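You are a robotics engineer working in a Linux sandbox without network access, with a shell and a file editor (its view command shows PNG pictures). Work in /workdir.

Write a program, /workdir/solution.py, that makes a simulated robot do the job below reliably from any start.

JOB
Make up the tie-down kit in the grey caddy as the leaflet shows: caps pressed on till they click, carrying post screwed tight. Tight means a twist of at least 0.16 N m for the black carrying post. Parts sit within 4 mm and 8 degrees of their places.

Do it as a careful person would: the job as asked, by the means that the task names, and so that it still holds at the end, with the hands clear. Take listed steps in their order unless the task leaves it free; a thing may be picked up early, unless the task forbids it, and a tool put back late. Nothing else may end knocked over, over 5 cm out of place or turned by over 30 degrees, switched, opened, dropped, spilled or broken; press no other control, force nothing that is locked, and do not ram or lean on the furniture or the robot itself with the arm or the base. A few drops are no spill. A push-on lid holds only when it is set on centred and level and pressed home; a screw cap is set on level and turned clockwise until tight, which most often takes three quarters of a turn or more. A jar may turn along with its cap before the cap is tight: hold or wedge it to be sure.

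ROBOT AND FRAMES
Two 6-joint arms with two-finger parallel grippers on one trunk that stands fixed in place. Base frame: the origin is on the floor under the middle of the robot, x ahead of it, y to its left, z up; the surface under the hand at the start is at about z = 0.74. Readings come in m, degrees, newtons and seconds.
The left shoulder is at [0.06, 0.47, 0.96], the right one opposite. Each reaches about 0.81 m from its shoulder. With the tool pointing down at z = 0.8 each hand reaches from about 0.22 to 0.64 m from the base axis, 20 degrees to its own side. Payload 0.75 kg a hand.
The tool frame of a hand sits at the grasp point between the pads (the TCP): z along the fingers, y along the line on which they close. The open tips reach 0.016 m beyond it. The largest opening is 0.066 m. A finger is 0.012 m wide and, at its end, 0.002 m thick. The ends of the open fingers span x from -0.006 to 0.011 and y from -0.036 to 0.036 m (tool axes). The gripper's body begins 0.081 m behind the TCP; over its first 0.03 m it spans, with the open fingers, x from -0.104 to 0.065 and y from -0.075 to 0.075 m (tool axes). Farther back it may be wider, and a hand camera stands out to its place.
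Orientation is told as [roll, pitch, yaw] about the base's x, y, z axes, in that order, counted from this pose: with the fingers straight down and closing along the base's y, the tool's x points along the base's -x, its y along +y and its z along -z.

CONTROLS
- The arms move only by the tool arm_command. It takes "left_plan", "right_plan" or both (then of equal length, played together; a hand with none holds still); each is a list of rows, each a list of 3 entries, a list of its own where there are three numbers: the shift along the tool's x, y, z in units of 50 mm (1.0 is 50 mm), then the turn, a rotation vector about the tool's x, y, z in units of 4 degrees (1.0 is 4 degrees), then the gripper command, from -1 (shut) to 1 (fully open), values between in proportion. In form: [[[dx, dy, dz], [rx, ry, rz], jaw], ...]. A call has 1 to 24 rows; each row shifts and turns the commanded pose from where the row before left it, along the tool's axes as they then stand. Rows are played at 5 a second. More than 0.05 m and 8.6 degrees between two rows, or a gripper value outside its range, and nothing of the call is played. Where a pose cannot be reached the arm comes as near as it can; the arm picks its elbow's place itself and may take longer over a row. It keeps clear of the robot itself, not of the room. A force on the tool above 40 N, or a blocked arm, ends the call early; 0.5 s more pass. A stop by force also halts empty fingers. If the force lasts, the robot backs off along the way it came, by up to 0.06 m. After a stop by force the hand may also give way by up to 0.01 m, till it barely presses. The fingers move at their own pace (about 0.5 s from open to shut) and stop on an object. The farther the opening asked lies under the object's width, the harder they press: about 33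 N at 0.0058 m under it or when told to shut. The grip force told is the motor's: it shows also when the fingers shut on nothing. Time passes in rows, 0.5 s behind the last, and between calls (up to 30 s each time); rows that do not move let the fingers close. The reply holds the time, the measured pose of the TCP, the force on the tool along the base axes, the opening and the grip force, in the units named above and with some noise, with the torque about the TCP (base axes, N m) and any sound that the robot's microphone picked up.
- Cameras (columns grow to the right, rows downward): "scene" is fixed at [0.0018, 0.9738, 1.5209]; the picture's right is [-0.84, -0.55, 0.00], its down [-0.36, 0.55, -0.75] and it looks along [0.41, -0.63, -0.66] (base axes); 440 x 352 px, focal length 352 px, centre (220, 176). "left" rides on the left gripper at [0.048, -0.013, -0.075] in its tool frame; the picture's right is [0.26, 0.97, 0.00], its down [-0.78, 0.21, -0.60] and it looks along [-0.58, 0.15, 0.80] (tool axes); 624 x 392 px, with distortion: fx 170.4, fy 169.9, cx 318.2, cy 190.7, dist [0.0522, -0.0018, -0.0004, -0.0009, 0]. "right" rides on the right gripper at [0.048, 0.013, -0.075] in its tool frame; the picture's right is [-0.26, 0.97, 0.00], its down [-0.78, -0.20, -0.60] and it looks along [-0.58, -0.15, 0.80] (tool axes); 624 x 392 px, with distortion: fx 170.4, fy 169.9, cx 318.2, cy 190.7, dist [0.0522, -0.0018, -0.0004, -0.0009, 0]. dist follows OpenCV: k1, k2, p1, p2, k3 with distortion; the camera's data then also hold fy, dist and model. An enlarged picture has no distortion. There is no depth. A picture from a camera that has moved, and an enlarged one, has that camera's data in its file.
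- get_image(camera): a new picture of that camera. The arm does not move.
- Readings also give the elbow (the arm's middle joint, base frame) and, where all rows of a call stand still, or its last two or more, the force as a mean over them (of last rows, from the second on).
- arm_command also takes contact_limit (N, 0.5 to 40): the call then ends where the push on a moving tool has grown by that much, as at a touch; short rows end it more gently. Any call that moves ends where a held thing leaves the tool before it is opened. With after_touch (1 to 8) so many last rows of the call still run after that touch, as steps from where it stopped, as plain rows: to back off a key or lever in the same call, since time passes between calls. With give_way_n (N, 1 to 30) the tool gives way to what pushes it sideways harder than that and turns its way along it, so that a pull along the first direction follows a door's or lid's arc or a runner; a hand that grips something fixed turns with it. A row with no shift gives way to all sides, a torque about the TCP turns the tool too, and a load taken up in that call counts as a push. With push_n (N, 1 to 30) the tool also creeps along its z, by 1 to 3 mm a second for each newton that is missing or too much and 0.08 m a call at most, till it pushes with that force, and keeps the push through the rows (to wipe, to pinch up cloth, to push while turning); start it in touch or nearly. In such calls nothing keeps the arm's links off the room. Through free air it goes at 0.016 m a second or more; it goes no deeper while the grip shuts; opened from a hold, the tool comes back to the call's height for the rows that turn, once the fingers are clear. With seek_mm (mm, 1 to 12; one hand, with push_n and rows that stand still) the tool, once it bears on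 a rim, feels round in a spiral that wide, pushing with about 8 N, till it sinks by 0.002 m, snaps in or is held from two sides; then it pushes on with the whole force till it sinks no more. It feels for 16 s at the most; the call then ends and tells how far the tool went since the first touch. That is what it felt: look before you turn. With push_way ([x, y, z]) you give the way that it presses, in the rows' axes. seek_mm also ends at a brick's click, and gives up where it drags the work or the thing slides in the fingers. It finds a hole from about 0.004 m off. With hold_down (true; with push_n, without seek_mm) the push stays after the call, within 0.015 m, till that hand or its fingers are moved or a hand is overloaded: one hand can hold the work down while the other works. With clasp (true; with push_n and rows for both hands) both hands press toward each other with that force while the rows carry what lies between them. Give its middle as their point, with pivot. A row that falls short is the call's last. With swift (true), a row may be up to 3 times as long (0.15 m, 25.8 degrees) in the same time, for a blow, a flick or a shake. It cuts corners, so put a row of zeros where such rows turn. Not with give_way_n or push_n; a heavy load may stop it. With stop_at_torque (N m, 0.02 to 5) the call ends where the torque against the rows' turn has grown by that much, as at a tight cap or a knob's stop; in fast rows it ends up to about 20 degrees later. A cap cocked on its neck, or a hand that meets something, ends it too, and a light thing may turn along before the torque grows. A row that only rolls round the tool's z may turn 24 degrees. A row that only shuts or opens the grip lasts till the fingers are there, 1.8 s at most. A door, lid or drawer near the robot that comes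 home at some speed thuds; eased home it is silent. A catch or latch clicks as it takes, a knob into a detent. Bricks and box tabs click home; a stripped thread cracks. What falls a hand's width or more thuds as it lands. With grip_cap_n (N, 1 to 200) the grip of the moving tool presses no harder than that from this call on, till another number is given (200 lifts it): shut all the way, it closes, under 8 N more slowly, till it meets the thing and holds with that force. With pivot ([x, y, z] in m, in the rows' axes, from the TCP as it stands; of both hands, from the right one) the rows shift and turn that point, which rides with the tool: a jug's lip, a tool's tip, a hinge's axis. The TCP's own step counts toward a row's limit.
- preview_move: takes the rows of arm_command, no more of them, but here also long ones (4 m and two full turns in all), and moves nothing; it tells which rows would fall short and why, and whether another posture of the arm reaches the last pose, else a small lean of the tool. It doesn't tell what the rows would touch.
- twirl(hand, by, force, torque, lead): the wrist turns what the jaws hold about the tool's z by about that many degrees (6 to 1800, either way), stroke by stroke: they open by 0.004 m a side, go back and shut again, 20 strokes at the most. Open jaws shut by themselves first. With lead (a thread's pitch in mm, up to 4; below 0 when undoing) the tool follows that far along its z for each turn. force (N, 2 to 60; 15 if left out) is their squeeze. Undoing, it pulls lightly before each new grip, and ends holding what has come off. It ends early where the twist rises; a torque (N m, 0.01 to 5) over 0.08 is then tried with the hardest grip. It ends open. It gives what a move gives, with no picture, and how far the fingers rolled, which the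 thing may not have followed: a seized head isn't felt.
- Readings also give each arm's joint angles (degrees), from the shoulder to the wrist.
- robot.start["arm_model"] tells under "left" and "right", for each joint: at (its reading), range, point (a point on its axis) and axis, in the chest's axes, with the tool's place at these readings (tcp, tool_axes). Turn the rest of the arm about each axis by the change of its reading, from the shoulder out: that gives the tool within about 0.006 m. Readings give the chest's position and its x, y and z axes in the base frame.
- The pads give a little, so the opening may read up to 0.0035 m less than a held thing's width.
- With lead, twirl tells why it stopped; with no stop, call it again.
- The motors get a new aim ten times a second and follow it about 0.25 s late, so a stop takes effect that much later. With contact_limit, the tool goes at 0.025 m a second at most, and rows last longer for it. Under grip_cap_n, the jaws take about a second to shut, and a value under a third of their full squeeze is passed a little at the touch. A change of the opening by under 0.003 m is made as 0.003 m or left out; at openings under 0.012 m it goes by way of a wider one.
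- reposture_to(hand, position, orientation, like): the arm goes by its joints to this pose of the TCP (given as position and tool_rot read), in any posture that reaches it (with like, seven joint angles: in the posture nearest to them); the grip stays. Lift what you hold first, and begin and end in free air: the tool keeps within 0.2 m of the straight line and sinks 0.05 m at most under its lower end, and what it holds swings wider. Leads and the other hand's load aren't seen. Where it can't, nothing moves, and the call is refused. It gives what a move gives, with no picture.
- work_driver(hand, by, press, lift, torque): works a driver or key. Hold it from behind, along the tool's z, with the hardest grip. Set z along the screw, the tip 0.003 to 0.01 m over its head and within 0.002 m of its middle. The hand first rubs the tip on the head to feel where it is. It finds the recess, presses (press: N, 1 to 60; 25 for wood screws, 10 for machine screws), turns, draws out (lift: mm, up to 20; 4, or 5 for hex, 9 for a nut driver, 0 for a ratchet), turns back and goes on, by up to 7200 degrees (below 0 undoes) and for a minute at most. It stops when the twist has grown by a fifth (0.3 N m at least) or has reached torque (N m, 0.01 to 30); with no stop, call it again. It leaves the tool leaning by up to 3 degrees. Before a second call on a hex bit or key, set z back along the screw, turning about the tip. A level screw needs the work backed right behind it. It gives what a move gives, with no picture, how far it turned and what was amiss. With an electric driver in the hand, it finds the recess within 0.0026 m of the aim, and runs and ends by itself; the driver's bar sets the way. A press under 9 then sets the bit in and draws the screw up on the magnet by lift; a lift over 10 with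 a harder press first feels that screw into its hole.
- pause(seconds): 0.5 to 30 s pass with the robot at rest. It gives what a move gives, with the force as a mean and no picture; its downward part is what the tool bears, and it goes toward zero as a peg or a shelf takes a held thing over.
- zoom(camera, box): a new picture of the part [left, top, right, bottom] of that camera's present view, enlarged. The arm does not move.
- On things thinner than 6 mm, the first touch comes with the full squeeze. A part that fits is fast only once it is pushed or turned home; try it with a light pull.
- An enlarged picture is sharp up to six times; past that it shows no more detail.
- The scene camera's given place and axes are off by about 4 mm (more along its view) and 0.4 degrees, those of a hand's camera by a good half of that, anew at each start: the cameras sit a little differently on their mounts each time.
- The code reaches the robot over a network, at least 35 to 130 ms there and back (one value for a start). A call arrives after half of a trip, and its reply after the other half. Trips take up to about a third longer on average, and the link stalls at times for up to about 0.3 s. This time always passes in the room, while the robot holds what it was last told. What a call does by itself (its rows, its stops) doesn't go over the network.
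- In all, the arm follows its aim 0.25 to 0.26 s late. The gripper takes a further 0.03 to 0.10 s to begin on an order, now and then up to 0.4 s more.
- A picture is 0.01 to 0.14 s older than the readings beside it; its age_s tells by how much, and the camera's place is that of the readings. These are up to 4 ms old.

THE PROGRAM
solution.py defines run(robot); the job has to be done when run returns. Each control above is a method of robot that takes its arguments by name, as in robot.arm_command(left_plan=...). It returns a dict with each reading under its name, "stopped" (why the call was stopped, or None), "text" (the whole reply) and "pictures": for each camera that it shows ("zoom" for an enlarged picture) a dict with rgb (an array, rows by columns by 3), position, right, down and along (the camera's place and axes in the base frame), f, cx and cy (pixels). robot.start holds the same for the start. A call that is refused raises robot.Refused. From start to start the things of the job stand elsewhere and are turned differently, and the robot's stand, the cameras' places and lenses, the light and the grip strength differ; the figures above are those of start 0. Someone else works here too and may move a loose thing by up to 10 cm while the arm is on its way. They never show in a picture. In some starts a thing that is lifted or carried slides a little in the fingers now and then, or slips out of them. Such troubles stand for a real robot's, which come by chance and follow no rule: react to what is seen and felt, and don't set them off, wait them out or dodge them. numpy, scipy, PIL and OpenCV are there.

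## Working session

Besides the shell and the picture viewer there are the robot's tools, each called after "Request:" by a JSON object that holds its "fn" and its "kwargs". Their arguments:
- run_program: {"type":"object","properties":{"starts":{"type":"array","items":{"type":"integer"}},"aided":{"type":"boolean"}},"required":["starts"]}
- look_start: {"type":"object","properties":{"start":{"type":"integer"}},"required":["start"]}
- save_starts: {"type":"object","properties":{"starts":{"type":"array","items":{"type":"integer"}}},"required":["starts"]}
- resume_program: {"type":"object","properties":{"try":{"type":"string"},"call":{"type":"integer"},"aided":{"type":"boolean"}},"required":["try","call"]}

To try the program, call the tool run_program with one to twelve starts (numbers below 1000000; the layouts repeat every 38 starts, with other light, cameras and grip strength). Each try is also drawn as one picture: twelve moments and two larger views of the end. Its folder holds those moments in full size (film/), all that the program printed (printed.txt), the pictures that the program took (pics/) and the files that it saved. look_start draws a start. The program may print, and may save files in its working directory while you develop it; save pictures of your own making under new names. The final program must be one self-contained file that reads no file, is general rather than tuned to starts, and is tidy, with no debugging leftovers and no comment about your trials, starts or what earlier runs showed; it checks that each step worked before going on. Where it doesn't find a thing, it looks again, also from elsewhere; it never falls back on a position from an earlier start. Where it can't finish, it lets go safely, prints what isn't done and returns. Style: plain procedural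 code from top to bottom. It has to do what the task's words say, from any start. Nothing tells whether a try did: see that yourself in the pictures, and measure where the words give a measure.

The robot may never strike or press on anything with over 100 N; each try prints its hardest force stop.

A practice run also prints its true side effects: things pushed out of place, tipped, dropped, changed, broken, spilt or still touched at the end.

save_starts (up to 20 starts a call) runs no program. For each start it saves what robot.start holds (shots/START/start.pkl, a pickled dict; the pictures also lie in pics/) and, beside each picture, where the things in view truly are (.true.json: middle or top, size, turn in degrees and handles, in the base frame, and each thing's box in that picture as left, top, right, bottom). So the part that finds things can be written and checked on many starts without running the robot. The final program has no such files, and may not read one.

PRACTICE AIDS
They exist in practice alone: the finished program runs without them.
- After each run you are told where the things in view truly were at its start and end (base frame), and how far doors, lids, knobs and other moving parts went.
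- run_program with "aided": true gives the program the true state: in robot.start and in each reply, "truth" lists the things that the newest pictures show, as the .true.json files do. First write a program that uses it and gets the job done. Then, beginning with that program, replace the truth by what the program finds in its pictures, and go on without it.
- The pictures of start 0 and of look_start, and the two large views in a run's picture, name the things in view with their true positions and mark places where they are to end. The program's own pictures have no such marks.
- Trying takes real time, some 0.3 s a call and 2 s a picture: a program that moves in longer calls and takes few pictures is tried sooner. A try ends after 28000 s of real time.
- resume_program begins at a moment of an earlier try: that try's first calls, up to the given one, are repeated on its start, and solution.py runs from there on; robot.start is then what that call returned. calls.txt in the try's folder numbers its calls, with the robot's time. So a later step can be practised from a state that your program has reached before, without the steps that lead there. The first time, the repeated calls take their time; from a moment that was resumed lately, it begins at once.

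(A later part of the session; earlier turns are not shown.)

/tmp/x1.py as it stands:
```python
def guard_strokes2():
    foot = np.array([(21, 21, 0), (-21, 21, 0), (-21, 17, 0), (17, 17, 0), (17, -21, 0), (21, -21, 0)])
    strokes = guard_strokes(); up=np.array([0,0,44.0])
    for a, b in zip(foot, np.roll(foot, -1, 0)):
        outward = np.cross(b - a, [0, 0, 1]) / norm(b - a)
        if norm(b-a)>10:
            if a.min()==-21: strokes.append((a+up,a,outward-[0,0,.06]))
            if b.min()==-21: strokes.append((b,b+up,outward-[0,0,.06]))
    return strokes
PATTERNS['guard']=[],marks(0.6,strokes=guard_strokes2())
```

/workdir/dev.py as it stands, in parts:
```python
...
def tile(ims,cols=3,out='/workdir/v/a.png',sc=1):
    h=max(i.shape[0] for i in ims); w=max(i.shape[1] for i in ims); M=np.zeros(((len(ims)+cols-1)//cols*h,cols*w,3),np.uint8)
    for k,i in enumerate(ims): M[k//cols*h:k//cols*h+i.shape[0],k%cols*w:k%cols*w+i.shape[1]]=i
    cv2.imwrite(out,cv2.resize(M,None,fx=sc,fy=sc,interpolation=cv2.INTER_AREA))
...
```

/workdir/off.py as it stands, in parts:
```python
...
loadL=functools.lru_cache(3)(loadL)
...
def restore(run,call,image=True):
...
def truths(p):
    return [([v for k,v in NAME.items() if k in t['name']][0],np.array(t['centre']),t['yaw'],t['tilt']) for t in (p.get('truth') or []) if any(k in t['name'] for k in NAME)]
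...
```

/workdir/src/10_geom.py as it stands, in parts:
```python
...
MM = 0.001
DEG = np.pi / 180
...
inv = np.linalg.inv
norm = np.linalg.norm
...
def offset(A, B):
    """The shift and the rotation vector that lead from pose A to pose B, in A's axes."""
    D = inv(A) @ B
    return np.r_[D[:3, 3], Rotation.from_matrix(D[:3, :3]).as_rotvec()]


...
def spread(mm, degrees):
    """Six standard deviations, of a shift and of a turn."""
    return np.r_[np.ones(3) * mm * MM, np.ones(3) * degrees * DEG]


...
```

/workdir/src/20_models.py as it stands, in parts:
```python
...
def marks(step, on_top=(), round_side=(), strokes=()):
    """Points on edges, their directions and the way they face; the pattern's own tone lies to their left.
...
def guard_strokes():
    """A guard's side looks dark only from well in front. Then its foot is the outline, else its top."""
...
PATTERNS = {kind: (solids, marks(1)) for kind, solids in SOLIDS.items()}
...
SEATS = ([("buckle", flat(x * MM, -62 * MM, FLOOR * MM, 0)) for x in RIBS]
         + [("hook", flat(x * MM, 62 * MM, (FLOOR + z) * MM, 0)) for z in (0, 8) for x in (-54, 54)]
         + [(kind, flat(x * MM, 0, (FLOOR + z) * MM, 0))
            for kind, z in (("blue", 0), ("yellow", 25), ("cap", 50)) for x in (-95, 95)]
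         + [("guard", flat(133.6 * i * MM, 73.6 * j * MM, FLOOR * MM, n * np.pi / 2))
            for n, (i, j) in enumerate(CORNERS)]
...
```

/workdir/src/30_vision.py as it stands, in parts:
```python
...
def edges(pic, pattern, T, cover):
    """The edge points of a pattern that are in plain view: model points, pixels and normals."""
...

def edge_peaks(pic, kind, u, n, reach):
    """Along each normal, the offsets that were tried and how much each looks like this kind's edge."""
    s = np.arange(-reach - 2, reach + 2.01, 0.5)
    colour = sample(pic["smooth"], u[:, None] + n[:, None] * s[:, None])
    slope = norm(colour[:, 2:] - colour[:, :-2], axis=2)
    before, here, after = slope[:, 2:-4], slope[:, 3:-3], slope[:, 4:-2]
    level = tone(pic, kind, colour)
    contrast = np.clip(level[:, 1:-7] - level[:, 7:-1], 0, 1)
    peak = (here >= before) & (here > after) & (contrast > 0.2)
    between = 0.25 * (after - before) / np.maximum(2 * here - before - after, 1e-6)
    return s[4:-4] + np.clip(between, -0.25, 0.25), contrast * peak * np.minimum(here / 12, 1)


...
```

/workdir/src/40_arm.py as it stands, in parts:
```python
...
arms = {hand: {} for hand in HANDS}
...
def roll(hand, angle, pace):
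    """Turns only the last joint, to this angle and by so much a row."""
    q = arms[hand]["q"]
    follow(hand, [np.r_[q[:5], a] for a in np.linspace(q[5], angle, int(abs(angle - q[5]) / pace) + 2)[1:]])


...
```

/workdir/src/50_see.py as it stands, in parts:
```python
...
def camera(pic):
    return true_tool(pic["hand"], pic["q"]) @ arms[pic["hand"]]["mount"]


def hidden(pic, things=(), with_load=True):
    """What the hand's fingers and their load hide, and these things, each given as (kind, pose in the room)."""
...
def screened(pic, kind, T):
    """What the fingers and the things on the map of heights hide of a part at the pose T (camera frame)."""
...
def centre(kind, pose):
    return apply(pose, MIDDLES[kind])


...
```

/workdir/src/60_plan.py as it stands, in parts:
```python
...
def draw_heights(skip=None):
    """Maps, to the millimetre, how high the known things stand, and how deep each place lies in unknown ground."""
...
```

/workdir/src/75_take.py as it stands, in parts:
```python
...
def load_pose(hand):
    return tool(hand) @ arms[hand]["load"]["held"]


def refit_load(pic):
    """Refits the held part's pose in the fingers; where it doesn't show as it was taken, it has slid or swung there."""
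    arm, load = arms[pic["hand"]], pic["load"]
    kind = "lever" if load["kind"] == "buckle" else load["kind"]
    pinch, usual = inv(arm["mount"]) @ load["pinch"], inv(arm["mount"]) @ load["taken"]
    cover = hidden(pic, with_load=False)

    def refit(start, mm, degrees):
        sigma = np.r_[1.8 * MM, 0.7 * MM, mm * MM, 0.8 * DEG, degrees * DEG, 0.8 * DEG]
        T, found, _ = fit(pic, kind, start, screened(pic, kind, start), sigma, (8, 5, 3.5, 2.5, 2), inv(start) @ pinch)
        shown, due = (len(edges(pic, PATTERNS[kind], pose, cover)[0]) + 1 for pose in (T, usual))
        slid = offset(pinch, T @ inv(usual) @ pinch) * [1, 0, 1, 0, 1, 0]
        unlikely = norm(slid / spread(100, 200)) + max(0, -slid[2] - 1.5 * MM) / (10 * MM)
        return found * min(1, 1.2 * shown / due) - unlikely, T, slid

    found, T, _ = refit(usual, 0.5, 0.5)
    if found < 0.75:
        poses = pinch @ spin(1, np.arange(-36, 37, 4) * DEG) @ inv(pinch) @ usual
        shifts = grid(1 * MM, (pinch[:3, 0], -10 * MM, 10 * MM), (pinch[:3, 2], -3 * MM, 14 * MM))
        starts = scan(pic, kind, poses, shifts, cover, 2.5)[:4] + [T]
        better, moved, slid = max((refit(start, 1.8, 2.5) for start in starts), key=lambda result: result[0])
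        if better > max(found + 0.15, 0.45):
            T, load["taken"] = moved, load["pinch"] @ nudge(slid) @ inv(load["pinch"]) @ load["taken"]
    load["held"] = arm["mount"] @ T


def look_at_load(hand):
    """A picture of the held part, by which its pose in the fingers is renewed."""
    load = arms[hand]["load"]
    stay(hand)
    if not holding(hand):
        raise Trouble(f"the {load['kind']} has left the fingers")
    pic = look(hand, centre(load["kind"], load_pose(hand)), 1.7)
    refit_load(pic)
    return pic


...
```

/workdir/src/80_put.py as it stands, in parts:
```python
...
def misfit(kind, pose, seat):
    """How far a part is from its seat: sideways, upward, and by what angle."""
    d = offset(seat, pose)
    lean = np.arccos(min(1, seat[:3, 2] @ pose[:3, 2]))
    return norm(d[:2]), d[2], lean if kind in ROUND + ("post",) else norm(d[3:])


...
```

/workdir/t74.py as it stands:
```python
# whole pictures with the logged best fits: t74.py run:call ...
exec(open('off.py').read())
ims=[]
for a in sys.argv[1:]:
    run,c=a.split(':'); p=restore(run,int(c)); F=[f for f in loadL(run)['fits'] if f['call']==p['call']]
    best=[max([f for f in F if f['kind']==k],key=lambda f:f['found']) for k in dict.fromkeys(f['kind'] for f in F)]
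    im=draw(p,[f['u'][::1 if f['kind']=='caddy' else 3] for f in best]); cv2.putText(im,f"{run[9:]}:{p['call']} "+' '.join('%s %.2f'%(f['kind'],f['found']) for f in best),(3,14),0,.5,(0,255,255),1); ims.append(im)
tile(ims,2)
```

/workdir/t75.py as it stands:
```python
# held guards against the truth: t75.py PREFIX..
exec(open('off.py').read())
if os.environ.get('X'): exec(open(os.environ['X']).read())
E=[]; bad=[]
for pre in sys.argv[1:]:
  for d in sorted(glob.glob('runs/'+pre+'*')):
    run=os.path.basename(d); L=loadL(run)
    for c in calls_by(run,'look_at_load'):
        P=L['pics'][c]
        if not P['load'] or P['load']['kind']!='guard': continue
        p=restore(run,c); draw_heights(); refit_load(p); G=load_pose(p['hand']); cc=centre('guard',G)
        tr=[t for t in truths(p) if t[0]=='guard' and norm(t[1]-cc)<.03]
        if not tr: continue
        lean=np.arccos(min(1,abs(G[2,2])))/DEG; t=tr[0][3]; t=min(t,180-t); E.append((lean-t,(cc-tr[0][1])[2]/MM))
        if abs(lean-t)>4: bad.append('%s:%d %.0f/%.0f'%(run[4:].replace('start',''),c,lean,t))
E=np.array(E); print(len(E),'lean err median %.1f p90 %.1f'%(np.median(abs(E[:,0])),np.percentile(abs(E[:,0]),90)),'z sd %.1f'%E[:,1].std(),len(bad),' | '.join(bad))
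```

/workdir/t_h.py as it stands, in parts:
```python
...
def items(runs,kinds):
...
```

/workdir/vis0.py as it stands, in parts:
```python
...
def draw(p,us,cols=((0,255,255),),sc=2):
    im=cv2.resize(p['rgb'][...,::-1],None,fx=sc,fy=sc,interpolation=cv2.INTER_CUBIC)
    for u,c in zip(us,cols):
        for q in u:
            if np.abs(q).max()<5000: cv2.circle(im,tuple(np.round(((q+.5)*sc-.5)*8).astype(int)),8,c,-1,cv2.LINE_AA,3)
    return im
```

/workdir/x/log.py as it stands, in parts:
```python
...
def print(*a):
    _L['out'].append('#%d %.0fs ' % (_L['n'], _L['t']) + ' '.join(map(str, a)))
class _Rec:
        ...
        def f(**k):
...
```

```bash
cd /workdir; (ulimit -v 3000000; timeout 550 python3 t75.py 034) & (ulimit -v 3000000; X=/tmp/x1.py timeout 550 python3 t75.py 034 | sed 's/^/X1 /'); wait; (ulimit -v 3000000; timeout 300 python3 t81.py guard 034 | cut -c1-200)
```

```text
139 lean err median 0.9 p90 10.8 z sd 3.3 30 192:721 8/0 | 192:730 1/7 | 192:733 1/7 | 192:739 1/7 | 196:928 5/1 | 199:834 0/5 | 200:864 9/2 | 200:867 10/3 | 200:870 6/10 | 200:879 16/10 | 200:882 9/26 | 200:889 1/35 | 200:892 1/35 | 200:895 20/35 | 200:913 3/52 | 203:681 0/5 | 205:868 12/2 | 205:871 0/11 | 205:880 0/11 | 205:883 0/11 | 205:891 0/11 | 205:894 0/11 | 205:901 0/12 | 205:904 0/12 | 205:911 0/13 | 205:914 0/13 | 205:923 1/14 | 205:926 1/14 | 205:935 1/15 | 205:954 0/15
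X1 139 lean err median 0.9 p90 10.8 z sd 3.4 24 199:834 0/5 | 200:867 10/3 | 200:870 1/10 | 200:879 16/10 | 200:882 12/26 | 200:889 1/35 | 200:892 1/35 | 200:895 0/35 | 200:913 3/52 | 203:681 0/5 | 205:868 9/2 | 205:871 0/11 | 205:880 0/11 | 205:883 0/11 | 205:891 0/11 | 205:894 0/11 | 205:901 0/12 | 205:904 0/12 | 205:911 0/13 | 205:914 0/13 | 205:923 1/14 | 205:926 1/14 | 205:935 1/15 | 205:954 0/15
ok 27 mean [ 0.7  0.6  1.4 -0.   0.9] sd [0.8 0.7 1.2 0.5 0.9]
blocked 9 mean [-0.4  1.1 15.1 -0.1  5.4] sd [1.4 3.2 1.6 0.6 4. ]
34192 730 15 l G [18.  -0.5 50.1] t18 y90 | 4.5 12 2 | [-0.6  0.4 29.5  0.   0. ] [ 1.4 -1.6 16.5  0.   7. ]
34196 805 15 l G [18.8 -8.1 44.9] t11 y90 | 1.7 12 0 | [ 1.5 -2.7 29.5  0.   1. ] [-1.4 -1.4 14.5  0.   2. ]
34196 922 17 l G [18.9 -4.3 45.4] t2 y90 | 1.9 13 8 | [ 0.9  1.4 29.5  0.   1. ] [-0.3 -0.5 14.5 -1.   7. ]
34200 783 15 l G [18.6 -5.2 44.3] t1 y90 | 2.7 18 0 | [ 0.1 -0.3 28.5  0.   0. ] [ 1.   1.7 17.5  0.   2. ]
34200 864 17 l G [-7.2 19.3 44. ] t2 y-0 | 8.9 14 9 | [-1.   1.7 30.5  1.   0. ] [-2.1  7.7 17.5 -1.   2. ]
34201 644 15 l G [18.8 -4.5 45. ] t1 y90 | 3.0 13 14 | [-0.6  0.4 29.5  0.   0. ] [ 0.4 -1.6 12.5  1.  13. ]
34205 763 14 l G [-7.  18.  45.3] t1 y-0 | 1.6 22 1 | [-1.4 -0.2 22.5  0.   4. ] [-1.6  2.8 14.5  0.   3. ]
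34205 811 15 l G [19.9 -7.2 45.3] t1 y90 | 2.8 18 0 | [ 2.3 -1.  25.5  0.   0. ] [ 1.4 -2.  13.5  0.   2. ]
34205 880 17 l G [18.8 -8.8 43.6] t12 y90 | 0.2 14 0 | [-2.2  6.7 28.5  0.  11. ] [-2.1  4.7 14.5  0.  11. ]
```

```bash
cd /workdir; rm -f v/a.png; (ulimit -v 3000000; timeout 300 python3 t74.py 034_start205:871 034_start205:880 034_start200:783 034_start200:804 034_start196:818 034_start201:644)
```

```text
(no output)
```

View /workdir/v/a.png

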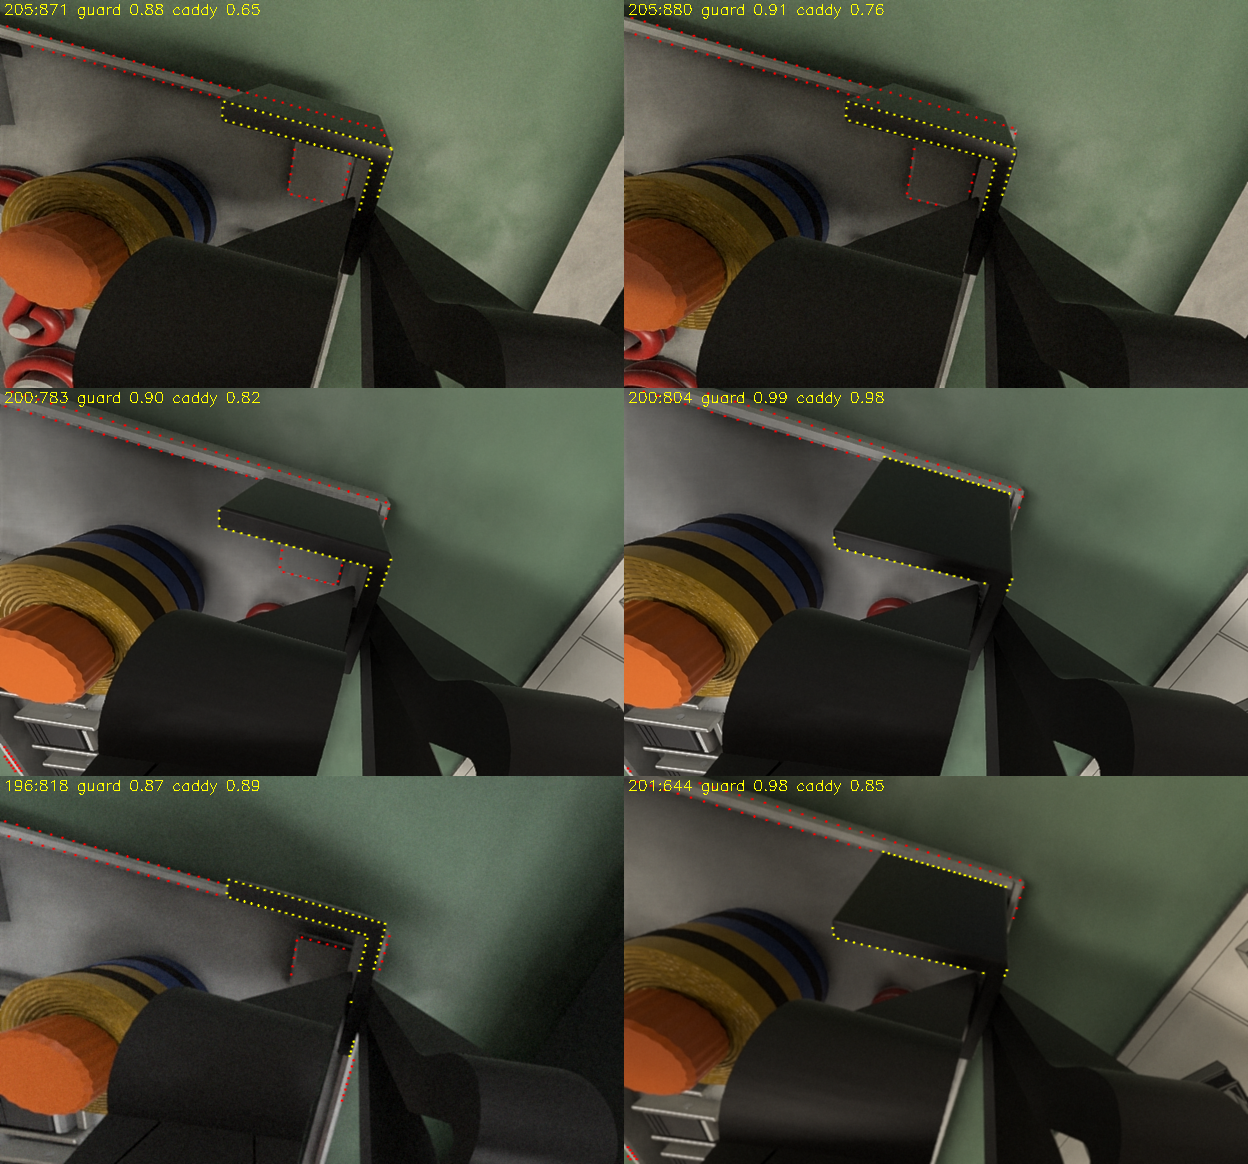

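```bash
cd /workdir; rm -f v/a.png; (ulimit -v 3000000; timeout 300 python3 t74.py 034_start205:868 034_start192:721 034_start200:864 034_start200:867 034_start200:882 034_start200:889); grep -h "held moved" runs/034_start205/out.txt runs/034_start192/out.txt runs/034_start200/out.txt | cut -c1-170 | tail -32
```

```text
#219 340s    held moved [-2.7 -0.1 -1.  -0.1 12.1  0.2] [0.66, 0.87, 0.88, 0.88, 0.87, 0.66]
#229 350s    held moved [-0.5  0.7  0.7 -2.1  2.2 -3.1] [0.44, 0.77, 0.81, 0.84, 0.77, 0.84]
#248 381s    held moved [  6.7  -0.4  -1.9   2.  -17.8   3.1] [0.6, 0.99, 0.79, 0.99, 0.99, 0.65]
#868 1368s    held moved [ -1.8   0.2   1.   -0.3 -12.4   0. ] [0.42, 0.61, 0.86, 0.93, 0.9, 0.87]
#170 244s    held moved [-0.6  0.2  1.7 -1.2  4.8 -0.4] [0.72, 0.78, 0.82, 0.85, 0.66, 0.91]
#410 668s    held moved [ 3.   0.9 -0.4 -0.5  5.9  3.8] [0.08, 0.92, 0.93, 0.91, 0.77, 0.13]
#721 1099s    held moved [0.2 0.9 5.8 0.5 8.2 0.1] [0.61, 0.9, 0.92, 0.87, 0.45, 0.62]
#190 305s    held moved [-3.7 -0.3  4.7  0.7 10.5 -1.2] [0.71, 0.96, 0.91, 0.89, 0.9, 0.92]
#218 349s    held moved [ 2.   0.5 -1.5  0.7  0.5 -1.2] [0.53, 0.81, 0.81, 0.78, 0.8, 0.72]
#290 475s    held moved [-4.5 -0.1  2.7 -0.2  3.   0.5] [0.66, 0.95, 0.95, 0.95, 0.96, 0.71]
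#329 548s    held moved [-3.9 -0.2  4.9  0.1 10.3 -0.2] [0.7, 0.93, 0.94, 0.95, 0.97, 0.92]
#804 1267s    held moved [ 1.1  0.1  0.   0.3 15.5 -0.5] [0.09, 0.99, 0.99, 0.83, 0.99, 0.11]
#864 1353s    held moved [ 1.6 -0.5  4.7  1.8  9.8  0.6] [0.39, 0.6, 0.46, 0.46, 0.46, 0.35]
#870 1358s    held moved [ 1.4  0.5  1.6  0.1  6.  -0.1] [0.55, 0.98, 0.95, 0.97, 0.56, 0.9]
#876 1366s    held moved [ 1.6  0.1  1.3 -0.6 11.7  0.2] [0.54, 0.58, 0.98, 0.57, 0.49, 0.55]
#879 1369s    held moved [ 1.4  0.1  2.2  0.6  5.3 -0.2] [0.52, 0.58, 0.95, 0.6, 0.96, 0.54]
#882 1372s    held moved [ 3.  -0.1  1.3 -0.1  8.8  0.1] [0.42, 0.63, 0.61, 0.79, 0.82, 0.46]
#895 1384s    held moved [ 2.7 -0.1  1.  -0.8 19.7 -0.2] [0.28, 0.61, 0.57, 0.57, 0.56, 0.29]
#913 1411s    held moved [ 0.  -0.4 -0.   0.9  0.  -0.4] [0.0, 0.4, 0.4, 0.48, 0.41, 0.01]
#951 1500s    held moved [-2.8 -0.5  1.6 -0.6  0.1 -0. ] [0.79]
```

View /workdir/v/a.png

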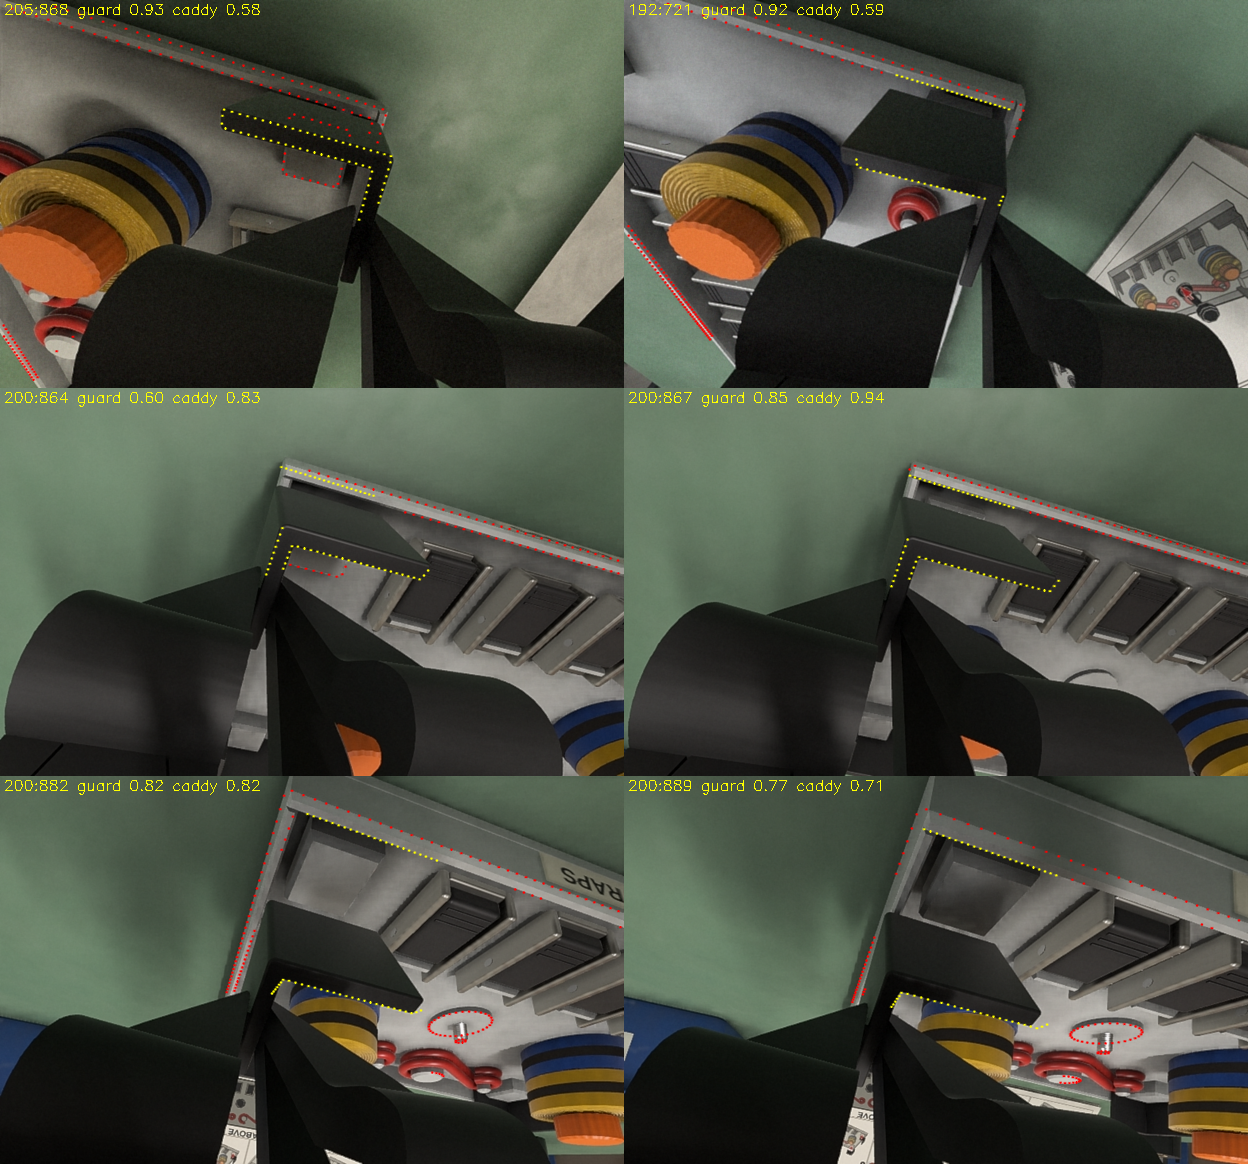

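```bash
cd /workdir; cat > t84.py <<'EOF'
# held guards, each from the pose as first taken, for variants: t84.py file.py...
exec(open('off.py').read())
S=[]
for d in sorted(glob.glob('runs/03[2-9]*')+glob.glob('runs/04*')):
    run=os.path.basename(d)
    if not os.path.exists(d+'/L.pkl') or not os.path.exists(d+'/pics'): continue
    L=loadL(run); first=None; prev=None
    for c,P in L['pics'].items():
        if not P['load']: first=None; continue
        if P['load']['kind']!='guard' or 'look_at_load' not in P['by']: continue
        if first is None: first=P['load']['taken']
        S.append((run,c,first))
base=dict(globals())
for X in sys.argv[1:]:
    for k in ('tone','refit_load','edge_peaks','scan'): globals()[k]=base[k]
    PATTERNS['guard']=[],marks(0.6,strokes=guard_strokes())
    if X!='-': exec(open(X).read())
    E=[]; bad=[]; last=None
    for run,c,first in S:
        p=restore(run,c); draw_heights()
        p['load']['taken']=first if last is None or last[0] is not first else last[1]
        refit_load(p); last=(first,p['load']['taken']); G=load_pose(p['hand']); cc=centre('guard',G)
        tr=[t for t in truths(p) if t[0]=='guard' and norm(t[1]-cc)<.03]
        if not tr: continue
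        lean=np.arccos(min(1,abs(G[2,2])))/DEG; t=tr[0][3]; t=min(t,180-t); E.append((lean-t,(cc-tr[0][1])[2]/MM))
        if abs(lean-t)>3.5: bad.append('%s:%d %.0f/%.0f'%(run[9:],c,lean,t))
    E=np.array(E); print(X,len(E),'lean err median %.1f p90 %.1f'%(np.median(abs(E[:,0])),np.percentile(abs(E[:,0]),90)),'z sd %.1f'%E[:,1].std(),len(bad),' | '.join(bad)[:600],flush=True)
EOF
mkdir -p var; cat > var/a.py <<'EOF'
_t=base['tone']
def tone(pic,kind,rgb):
    if kind=='guard': return -np.log(rgb[...,1]+12)*4
    return _t(pic,kind,rgb)
EOF
cat var/a.py /tmp/x1.py > var/b.py
cat > var/c.py <<'EOF'
_t=base['tone']
def tone(pic,kind,rgb):
    r,g,b=np.moveaxis(np.log(rgb+12),-1,0)
    if kind=='guard': return (r-g)*4-g*4
    return _t(pic,kind,rgb)
EOF
cat /tmp/x1.py >> var/c.py
(ulimit -v 3000000; timeout 550 python3 t84.py - var/a.py) & (ulimit -v 3000000; timeout 550 python3 t84.py var/b.py var/c.py); wait
```

```text
- 142 lean err median 0.9 p90 10.8 z sd 3.2 31 192:721 8/0 | 192:730 1/7 | 192:733 1/7 | 192:739 1/7 | 196:928 5/1 | 199:834 0/5 | 199:839 0/4 | 200:864 9/2 | 200:867 10/3 | 200:870 6/10 | 200:879 16/10 | 200:882 9/26 | 200:889 1/35 | 200:892 1/35 | 200:895 20/35 | 200:913 3/52 | 203:681 0/5 | 205:868 12/2 | 205:871 0/11 | 205:880 0/11 | 205:883 0/11 | 205:891 0/11 | 205:894 0/11 | 205:901 0/12 | 205:904 0/12 | 205:911 0/13 | 205:914 0/13 | 205:923 1/14 | 205:926 1/14 | 205:935 1/15 | 205:954 0/15
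var/b.py 142 lean err median 0.8 p90 4.4 z sd 1.7 16 199:834 0/5 | 199:839 0/4 | 203:681 0/5 | 205:868 9/2 | 205:871 4/11 | 205:880 3/11 | 205:883 3/11 | 205:891 3/11 | 205:894 3/11 | 205:901 4/12 | 205:904 3/12 | 205:911 4/13 | 205:914 4/13 | 205:923 4/14 | 205:926 4/14 | 205:935 3/15
var/c.py 142 lean err median 0.9 p90 7.9 z sd 1.8 21 199:834 0/5 | 199:839 0/4 | 200:876 21/11 | 200:879 21/10 | 200:882 37/26 | 200:889 46/35 | 200:892 46/35 | 203:681 0/5 | 205:868 10/2 | 205:871 3/11 | 205:880 3/11 | 205:883 3/11 | 205:891 3/11 | 205:894 3/11 | 205:901 3/12 | 205:904 3/12 | 205:911 3/13 | 205:914 3/13 | 205:923 4/14 | 205:926 4/14 | 205:935 3/15
var/a.py 142 lean err median 1.0 p90 8.0 z sd 3.8 31 192:730 11/7 | 199:834 0/5 | 199:839 0/4 | 200:867 11/3 | 200:870 6/10 | 200:879 18/10 | 200:882 9/26 | 200:889 0/35 | 200:892 23/35 | 200:895 49/35 | 200:913 32/52 | 203:681 0/5 | 205:803 8/0 | 205:811 8/2 | 205:814 10/2 | 205:817 8/2 | 205:824 8/1 | 205:868 9/2 | 205:871 4/11 | 205:880 3/11 | 205:883 3/11 | 205:891 3/11 | 205:894 3/11 | 205:901 4/12 | 205:904 3/12 | 205:911 4/13 | 205:914 4/13 | 205:923 4/14 | 205:926 4/14 | 205:935 3/15 | 205:954 4/15
```

```bash
cd /workdir; cat > t85.py <<'EOF'
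# refit_load shown: X=.. t85.py run:call...
exec(open('off.py').read())
base=dict(globals())
if os.environ.get('X'): exec(open(os.environ['X']).read())
ims=[]; _f=fit
for a in sys.argv[1:]:
    run,c=a.split(':'); p=restore(run,int(c)); draw_heights(); F=[]
    def fit(*a,**k):
        r=_f(*a,**k); F.append(r); return r
    k=p['load']['kind']; k='lever' if k=='buckle' else k
    M=inv(arms[p['hand']]['mount']); U=M@p['load']['taken']; refit_load(p); cov=hidden(p,with_load=False)
    print(a,[round(f[1],2) for f in F],[np.round(offset(U,f[0])[3:]/DEG).tolist() for f in F])
    for T in (F[0][0],M@p['load']['held']):
        u=edges(p,PATTERNS[k],T,cov)[1]; im=draw(dict(p,rgb=np.clip(p['rgb']*1.8,0,255).astype(np.uint8)),[u[::4]]); x,y=np.clip(u.mean(0).astype(int),[156,98],[467,293])
        ims.append(cv2.resize(im[y-98:y+98,x-156:x+156],None,fx=2,fy=2))
tile(ims,2)
EOF
rm -f v/a.png; X=var/b.py python3 t85.py 034_start205:868 034_start199:834 034_start203:681
```

```text
034_start205:868 [np.float32(0.42), np.float32(0.94), np.float32(0.92), np.float32(0.91), np.float32(0.88), np.float32(0.87)] [[0.0, -0.0, -0.0], [-9.0, -0.0, -0.0], [-12.0, -0.0, -0.0], [-15.0, -0.0, -0.0], [-21.0, -0.0, -0.0], [0.0, -0.0, 0.0]]
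034_start199:834 [np.float32(0.9)] [[0.0, 0.0, -0.0]]
034_start203:681 [np.float32(0.9)] [[0.0, 0.0, 0.0]]
```

View /workdir/v/a.png

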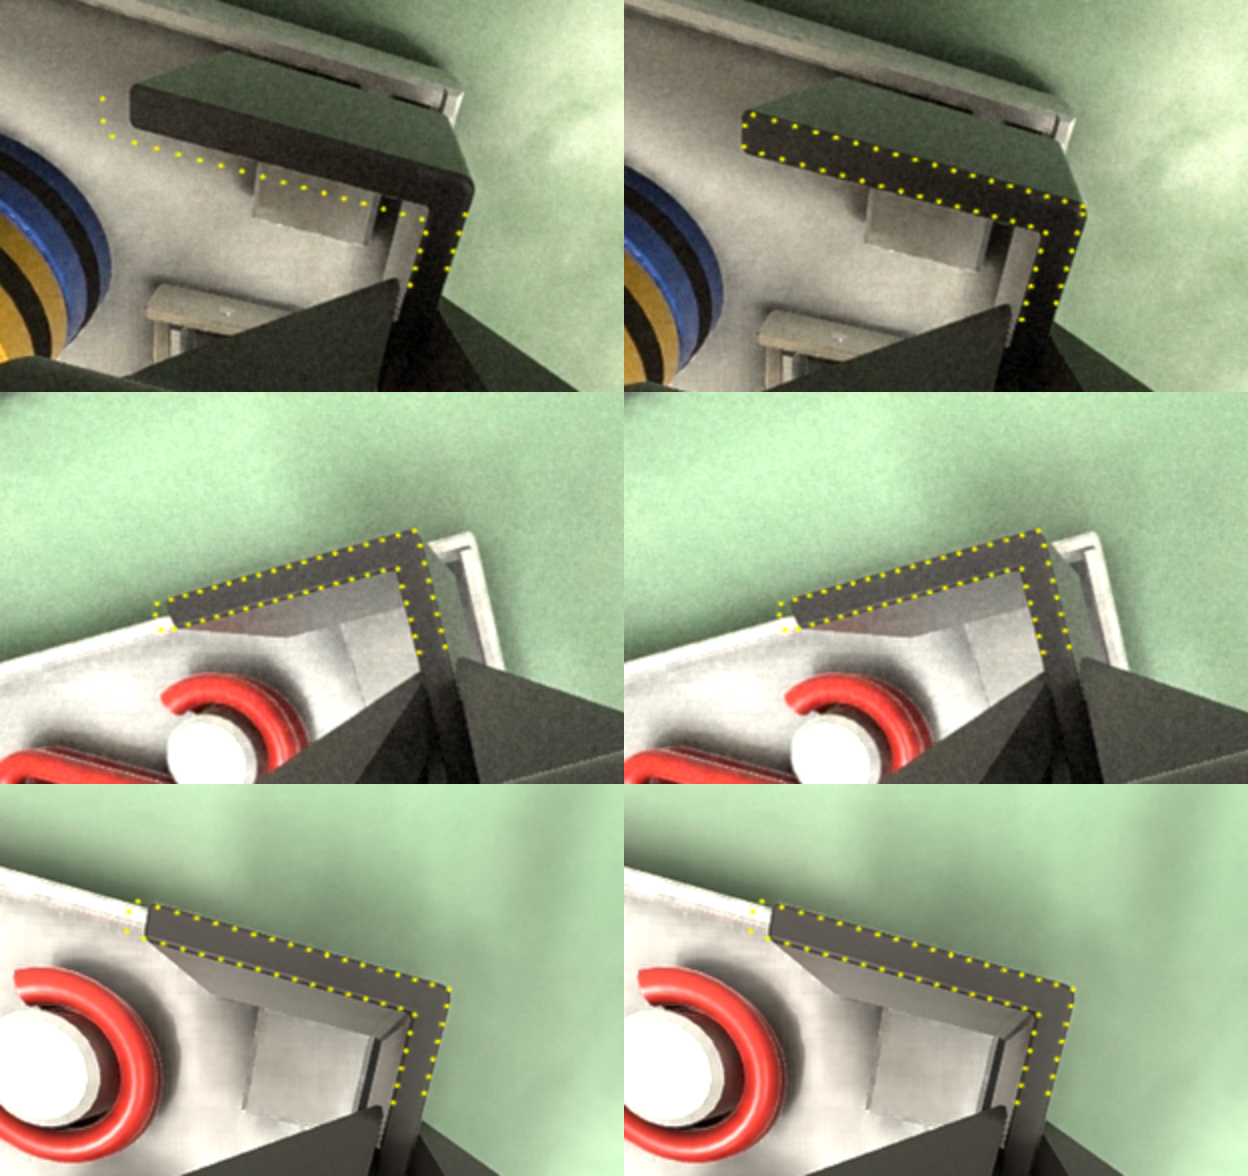

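```bash
cd /workdir; cat > var/g.tmpl <<'EOF'
_t=base['tone']
def tone(pic,kind,rgb):
    r,g,b=np.moveaxis(np.log(rgb+12),-1,0)
    if kind=='guard': return (r-g)*CH-g*4
    return _t(pic,kind,rgb)
def guard_strokes2():
    foot = np.array([(21, 21, 0), (-21, 21, 0), (-21, 17, 0), (17, 17, 0), (17, -21, 0), (21, -21, 0)])
    strokes = []; up=np.array([0,0,44.6])
    for a, b in zip(foot, np.roll(foot, -1, 0)):
        outward = np.cross(b - a, [0, 0, 1]) / norm(b - a)
        strokes += [(a + up, b + up, [0, 0, AA] - outward), (a, b, outward + [0, 0, BB])]
        if norm(b-a)>10:
            if a.min()==-21: strokes.append((a+up,a,outward+[0,0,BB]))
            if b.min()==-21: strokes.append((b,b+up,outward+[0,0,BB]))
    return strokes
PATTERNS['guard']=[],marks(0.6,strokes=guard_strokes2())
EOF
mk(){ sed "s/CH/$1/;s/AA/$2/;s/BB/$3/g" var/g.tmpl > var/g_$1_$2_$3.py; echo var/g_$1_$2_$3.py; }
A="$(mk 0 0.7 -0.06) $(mk 0 0.7 0.06) $(mk 0 1.0 0.06) $(mk 2 0.7 0.06)"; B="$(mk 0 0.55 0.06) $(mk 0 0.7 0.12) $(mk 0 3 0.06) $(mk 2 0.7 -0.06)"
(ulimit -v 3000000; timeout 570 python3 t84.py $A | cut -c1-330) & (ulimit -v 3000000; timeout 570 python3 t84.py $B | cut -c1-330); wait
```

```text
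var/g_0_0.7_-0.06.py 142 lean err median 0.9 p90 3.6 z sd 1.9 16 195:701 8/1 | 199:834 0/5 | 199:839 0/4 | 203:681 0/5 | 205:880 3/11 | 205:883 3/11 | 205:891 3/11 | 205:894 3/11 | 205:901 2/12 | 205:904 3/12 | 205:911 2/13 | 205:914 2/13 | 205:923 2/14 | 205:926 2/14 | 205:935 3/15 | 205:954 11/15
var/g_0_0.7_0.06.py 142 lean err median 0.9 p90 3.4 z sd 1.3 15 105:95 4/0 | 105:99 4/0 | 192:867 5/0 | 195:761 4/0 | 199:834 0/5 | 199:839 0/4 | 201:671 4/0 | 201:695 5/0 | 203:681 0/5 | 205:817 6/2 | 205:911 9/13 | 205:914 9/13 | 205:923 10/14 | 205:926 9/14 | 205:935 9/15
var/g_0_1.0_0.06.py 142 lean err median 0.9 p90 3.7 z sd 1.6 18 105:95 4/0 | 105:99 4/0 | 192:867 5/0 | 195:761 4/0 | 199:834 0/5 | 199:839 0/4 | 200:864 7/2 | 200:867 7/3 | 200:879 14/10 | 201:671 4/0 | 201:695 5/0 | 203:681 0/5 | 205:817 6/2 | 205:911 9/13 | 205:914 9/13 | 205:923 10/14 | 205:926 9/14 | 205:935 9/15
var/g_2_0.7_0.06.py 142 lean err median 0.9 p90 4.1 z sd 1.2 18 105:95 4/0 | 105:99 4/0 | 192:867 5/0 | 195:761 4/0 | 196:872 9/1 | 196:876 9/0 | 199:834 1/5 | 199:839 0/4 | 201:695 5/0 | 203:681 0/5 | 205:817 6/2 | 205:904 6/12 | 205:911 6/13 | 205:914 6/13 | 205:923 7/14 | 205:926 7/14 | 205:935 6/15 | 205:954 6/15
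var/g_0_0.55_0.06.py 142 lean err median 0.9 p90 2.8 z sd 1.3 12 192:867 4/0 | 199:834 0/5 | 199:839 0/4 | 201:671 4/0 | 201:695 4/0 | 203:681 0/5 | 205:817 6/2 | 205:911 9/13 | 205:914 9/13 | 205:923 10/14 | 205:926 9/14 | 205:935 9/15
var/g_0_0.7_0.12.py 142 lean err median 0.9 p90 4.9 z sd 1.3 22 105:95 4/0 | 105:99 4/0 | 192:867 5/0 | 195:761 4/0 | 199:839 0/4 | 200:968 6/0 | 200:973 5/0 | 201:695 5/0 | 203:681 0/5 | 205:817 6/2 | 205:871 2/11 | 205:880 3/11 | 205:883 3/11 | 205:891 3/11 | 205:894 3/11 | 205:901 3/12 | 205:904 3/12 | 205:911 2/13 | 205:914 
var/g_0_3_0.06.py 142 lean err median 0.9 p90 3.7 z sd 1.6 18 105:95 4/0 | 105:99 4/0 | 192:867 5/0 | 195:761 4/0 | 199:834 0/5 | 199:839 0/4 | 200:864 7/2 | 200:867 7/3 | 200:879 14/10 | 201:671 4/0 | 201:695 5/0 | 203:681 0/5 | 205:817 6/2 | 205:911 9/13 | 205:914 9/13 | 205:923 10/14 | 205:926 9/14 | 205:935 9/15
var/g_2_0.7_-0.06.py 142 lean err median 1.0 p90 7.2 z sd 1.9 24 196:872 9/1 | 196:876 9/0 | 199:834 1/5 | 199:839 0/4 | 200:876 17/11 | 200:879 17/10 | 200:882 33/26 | 200:889 42/35 | 200:892 42/35 | 200:895 42/35 | 200:913 58/52 | 203:681 0/5 | 205:880 0/11 | 205:883 0/11 | 205:891 0/11 | 205:894 0/11 | 205:901 1/12 | 205:904 
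```

```bash
cd /workdir; mk(){ sed "s/CH/$1/;s/AA/$2/;s/BB/$3/g" var/g.tmpl > var/g_$1_$2_$3.py; echo var/g_$1_$2_$3.py; }
cat > t86.py <<'EOF'
# on_seat for guards, variants: t86.py file...
exec(open('off.py').read())
np.set_printoptions(precision=2,suppress=True,linewidth=200)
base=dict(globals()); S=[]
for d in sorted(glob.glob('runs/03[2-9]*')):
    run=os.path.basename(d); L=loadL(run)
    S+=[(run,c) for c,P in L['pics'].items() if P['by'][-1]=='on_seat' and 14<=len(P['seated'])<18]
for X in sys.argv[1:]:
    globals()['tone']=base['tone']; PATTERNS['guard']=[],marks(0.6,strokes=guard_strokes()); R=[]
    if X!='-': exec(open(X).read())
    for run,c in S:
        L=loadL(run); pic=restore(run,c); seat=SEATS[len(seated)][1]; draw_heights()
        F=[f for f in L['fits'] if f['call']==c and f['kind']=='caddy']
        caddy=camera(pic)@F[-1]['T']; T=inv(camera(pic))@caddy@seat
        T1,f,_=fit(pic,'guard',T,screened(pic,'guard',T),np.r_[2*MM,2*MM,2*MM,2*DEG,2*DEG,4*DEG],(10,6,4,2.5,2))
        a,z,ang=misfit('guard',camera(pic)@T1,caddy@seat); R.append((f,a/MM,z/MM,ang/DEG))
        if f<.55 or a>3*MM or abs(z)>4.5*MM or ang>6*DEG: print('  ',run[9:],c,np.array(R[-1]))
    R=np.array(R); print(X,len(R),*[np.percentile(R,q,0) for q in (5,50,95)],flush=True)
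EOF
A="$(mk 0 0.55 0.0) $(mk 0 0.55 0.03) $(mk 0 0.45 0.03) $(mk 0 0.62 0.0)"
(ulimit -v 3000000; timeout 570 python3 t84.py $A | cut -c1-330) & (ulimit -v 3000000; timeout 570 python3 t86.py - var/g_0_0.55_0.06.py var/g_0_0.55_0.0.py| cut -c1-330); wait
```

```text
   105 30 [ 0.02  1.01 -0.44  1.4 ]
   105 34 [0.67 3.86 1.9  1.6 ]
   105 60 [ 0.06  1.75 -0.87  1.09]
   195 705 [ 0.98  0.59 -5.07  1.3 ]
- 40 [ 0.56  0.19 -3.72  0.29] [ 0.92  0.73 -2.28  1.02] [0.98 1.87 0.65 2.13]
   105 30 [ 0.06  1.02 -0.18  0.96]
   105 34 [0.72 4.06 1.91 1.43]
   105 60 [ 0.06  0.39 -0.06  1.08]
   195 705 [ 0.98  0.85 -5.75  0.79]
   200 977 [ 0.51  1.16 -2.01  2.37]
   201 703 [ 0.48  1.12 -1.95  1.26]
var/g_0_0.55_0.06.py 40 [ 0.46  0.2  -3.58  0.48] [ 0.91  0.83 -2.37  0.92] [0.98 1.96 0.92 2.37]
   105 30 [ 0.06  1.02 -0.18  0.96]
   105 34 [0.72 4.06 1.91 1.43]
   105 60 [ 0.06  0.39 -0.06  1.08]
   195 705 [ 0.98  0.54 -5.09  1.24]
   201 703 [ 0.54  1.19 -1.95  1.22]
var/g_0_0.55_0.0.py 40 [ 0.52  0.24 -3.59  0.29] [ 0.91  0.68 -2.26  0.97] [0.98 1.96 0.87 2.65]
var/g_0_0.55_0.0.py 142 lean err median 0.9 p90 7.0 z sd 1.7 20 192:867 7/0 | 192:874 7/0 | 195:701 8/1 | 199:834 0/5 | 199:839 0/4 | 203:681 0/5 | 205:817 6/2 | 205:868 9/2 | 205:871 4/11 | 205:880 3/11 | 205:883 3/11 | 205:891 3/11 | 205:894 3/11 | 205:901 4/12 | 205:904 3/12 | 205:911 4/13 | 205:914 4/13 | 205:923 4/14 | 205:
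var/g_0_0.55_0.03.py 142 lean err median 0.9 p90 4.5 z sd 1.3 19 192:867 4/0 | 199:834 0/5 | 199:839 0/4 | 201:671 4/0 | 203:681 0/5 | 205:817 6/2 | 205:868 9/2 | 205:871 4/11 | 205:880 3/11 | 205:883 3/11 | 205:891 3/11 | 205:894 3/11 | 205:901 4/12 | 205:904 3/12 | 205:911 4/13 | 205:914 4/13 | 205:923 4/14 | 205:926 4/14 | 20
var/g_0_0.45_0.03.py 142 lean err median 0.9 p90 7.2 z sd 1.5 24 192:730 11/7 | 192:867 4/0 | 195:761 7/0 | 195:765 8/1 | 199:834 0/5 | 199:839 0/4 | 201:699 7/1 | 203:681 0/5 | 205:817 6/2 | 205:842 8/1 | 205:848 9/0 | 205:868 9/2 | 205:871 4/11 | 205:880 3/11 | 205:883 3/11 | 205:891 3/11 | 205:894 3/11 | 205:901 4/12 | 205:90
var/g_0_0.62_0.0.py 142 lean err median 0.9 p90 5.9 z sd 1.8 21 195:701 8/1 | 199:834 0/5 | 199:839 0/4 | 203:681 0/5 | 205:811 8/2 | 205:814 6/2 | 205:817 6/2 | 205:824 6/1 | 205:868 9/2 | 205:871 4/11 | 205:880 3/11 | 205:883 3/11 | 205:891 3/11 | 205:894 3/11 | 205:901 4/12 | 205:904 3/12 | 205:911 4/13 | 205:914 4/13 | 205:9
```

```bash
cd /workdir; cat > var/h.tmpl <<'EOF'
import inspect as _i
_t=base['tone']
def tone(pic,kind,rgb):
    if kind=='guard': return -np.log(rgb[...,1]+12)*4
    return _t(pic,kind,rgb)
def guard_strokes2():
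    foot = np.array([(21, 21, 0), (-21, 21, 0), (-21, 17, 0), (17, 17, 0), (17, -21, 0), (21, -21, 0)])
    strokes = []; up=np.array([0,0,44.6])
    for a, b in zip(foot, np.roll(foot, -1, 0)):
        outward = np.cross(b - a, [0, 0, 1]) / norm(b - a)
        strokes += [(a + up, b + up, [0, 0, AA] - outward), (a, b, outward + [0, 0, BB])]
        if norm(b-a)>10:
            if a.min()==-21: strokes.append((a+up,a,outward+[0,0,BB]))
            if b.min()==-21: strokes.append((b,b+up,outward+[0,0,BB]))
    return strokes
PATTERNS['guard']=[],marks(0.6,strokes=guard_strokes2())
_s=open('src/75_take.py').read(); _s=_s[_s.index('def refit_load'):_s.index('def look_at_load')]
_s=_s.replace("found * min(1, 1.2 * shown / due) - unlikely","0.5 + (found - 0.5) * min(MX, shown / due) - unlikely").replace("spread(100, 200)","spread(100, PR)")
exec(_s)
if FREE:
    _s=open('src/30_vision.py').read(); _s=_s[_s.index('def edge_peaks'):_s.index('def fit(')]
    exec(_s.replace("np.clip(level[:, 1:-7] - level[:, 7:-1], 0, 1)","np.clip(np.abs(level[:, 1:-7] - level[:, 7:-1]) if kind=='guard' else level[:, 1:-7] - level[:, 7:-1], 0, 1)"))
EOF
mk(){ f=var/h_$1_$2_$3_$4_$5.py; sed "s/FREE/$1/;s/AA/$2/;s/BB/$3/g;s/MX/$4/;s/PR/$5/" var/h.tmpl > $f; echo $f; }
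A="$(mk 0 0.55 0.06 1.6 200) $(mk 0 0.55 0.06 1.6 80) $(mk 0 0.7 0.06 1.6 80) $(mk 0 0.55 0.03 1.6 80)"; B="$(mk 1 0.55 0.06 1.6 80) $(mk 1 0.7 0.1 1.6 80) $(mk 1 3 0.1 1.6 80) $(mk 0 0.55 0.06 1.0 80)"
(ulimit -v 3000000; timeout 570 python3 t84.py $A | cut -c1-330) & (ulimit -v 3000000; timeout 570 python3 t84.py $B | cut -c1-330); wait
```

```text
var/h_1_0.55_0.06_1.6_80.py 142 lean err median 0.7 p90 1.8 z sd 1.4 3 199:834 1/5 | 199:839 0/4 | 203:681 0/5
var/h_1_0.7_0.1_1.6_80.py 142 lean err median 0.7 p90 2.0 z sd 1.4 4 199:834 1/5 | 199:839 0/4 | 203:681 0/5 | 205:935 11/15
var/h_1_3_0.1_1.6_80.py 142 lean err median 0.7 p90 2.0 z sd 1.5 4 199:834 1/5 | 199:839 0/4 | 203:681 0/5 | 205:935 11/15
var/h_0_0.55_0.06_1.0_80.py 142 lean err median 0.9 p90 3.5 z sd 1.3 15 192:730 11/7 | 192:867 4/0 | 199:834 0/5 | 199:839 0/4 | 201:671 4/0 | 201:695 4/0 | 203:681 0/5 | 205:778 6/1 | 205:784 6/1 | 205:817 6/2 | 205:911 9/13 | 205:914 9/13 | 205:923 10/14 | 205:926 9/14 | 205:935 9/15
var/h_0_0.55_0.06_1.6_200.py 142 lean err median 0.9 p90 4.7 z sd 1.2 23 192:730 11/7 | 192:867 4/0 | 199:834 0/5 | 199:839 0/4 | 201:671 4/0 | 201:695 4/0 | 203:681 0/5 | 205:778 6/1 | 205:784 6/1 | 205:817 6/2 | 205:868 9/2 | 205:871 4/11 | 205:880 3/11 | 205:883 3/11 | 205:891 3/11 | 205:894 3/11 | 205:901 4/12 | 205:904 3/12
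var/h_0_0.55_0.06_1.6_80.py 142 lean err median 0.9 p90 3.5 z sd 1.3 15 192:730 11/7 | 192:867 4/0 | 199:834 0/5 | 199:839 0/4 | 201:671 4/0 | 201:695 4/0 | 203:681 0/5 | 205:778 6/1 | 205:784 6/1 | 205:817 6/2 | 205:911 9/13 | 205:914 9/13 | 205:923 10/14 | 205:926 9/14 | 205:935 9/15
var/h_0_0.7_0.06_1.6_80.py 142 lean err median 0.9 p90 3.5 z sd 1.3 16 105:95 4/0 | 105:99 4/0 | 192:730 11/7 | 192:867 5/0 | 195:761 4/0 | 199:834 0/5 | 199:839 0/4 | 201:671 4/0 | 201:695 5/0 | 203:681 0/5 | 205:817 6/2 | 205:911 9/13 | 205:914 9/13 | 205:923 10/14 | 205:926 9/14 | 205:935 9/15
var/h_0_0.55_0.03_1.6_80.py 142 lean err median 0.9 p90 3.4 z sd 1.4 13 192:730 11/7 | 192:867 4/0 | 199:834 0/5 | 199:839 0/4 | 201:671 4/0 | 203:681 0/5 | 205:901 8/12 | 205:904 8/12 | 205:911 8/13 | 205:914 8/13 | 205:923 8/14 | 205:926 8/14 | 205:935 8/15
```

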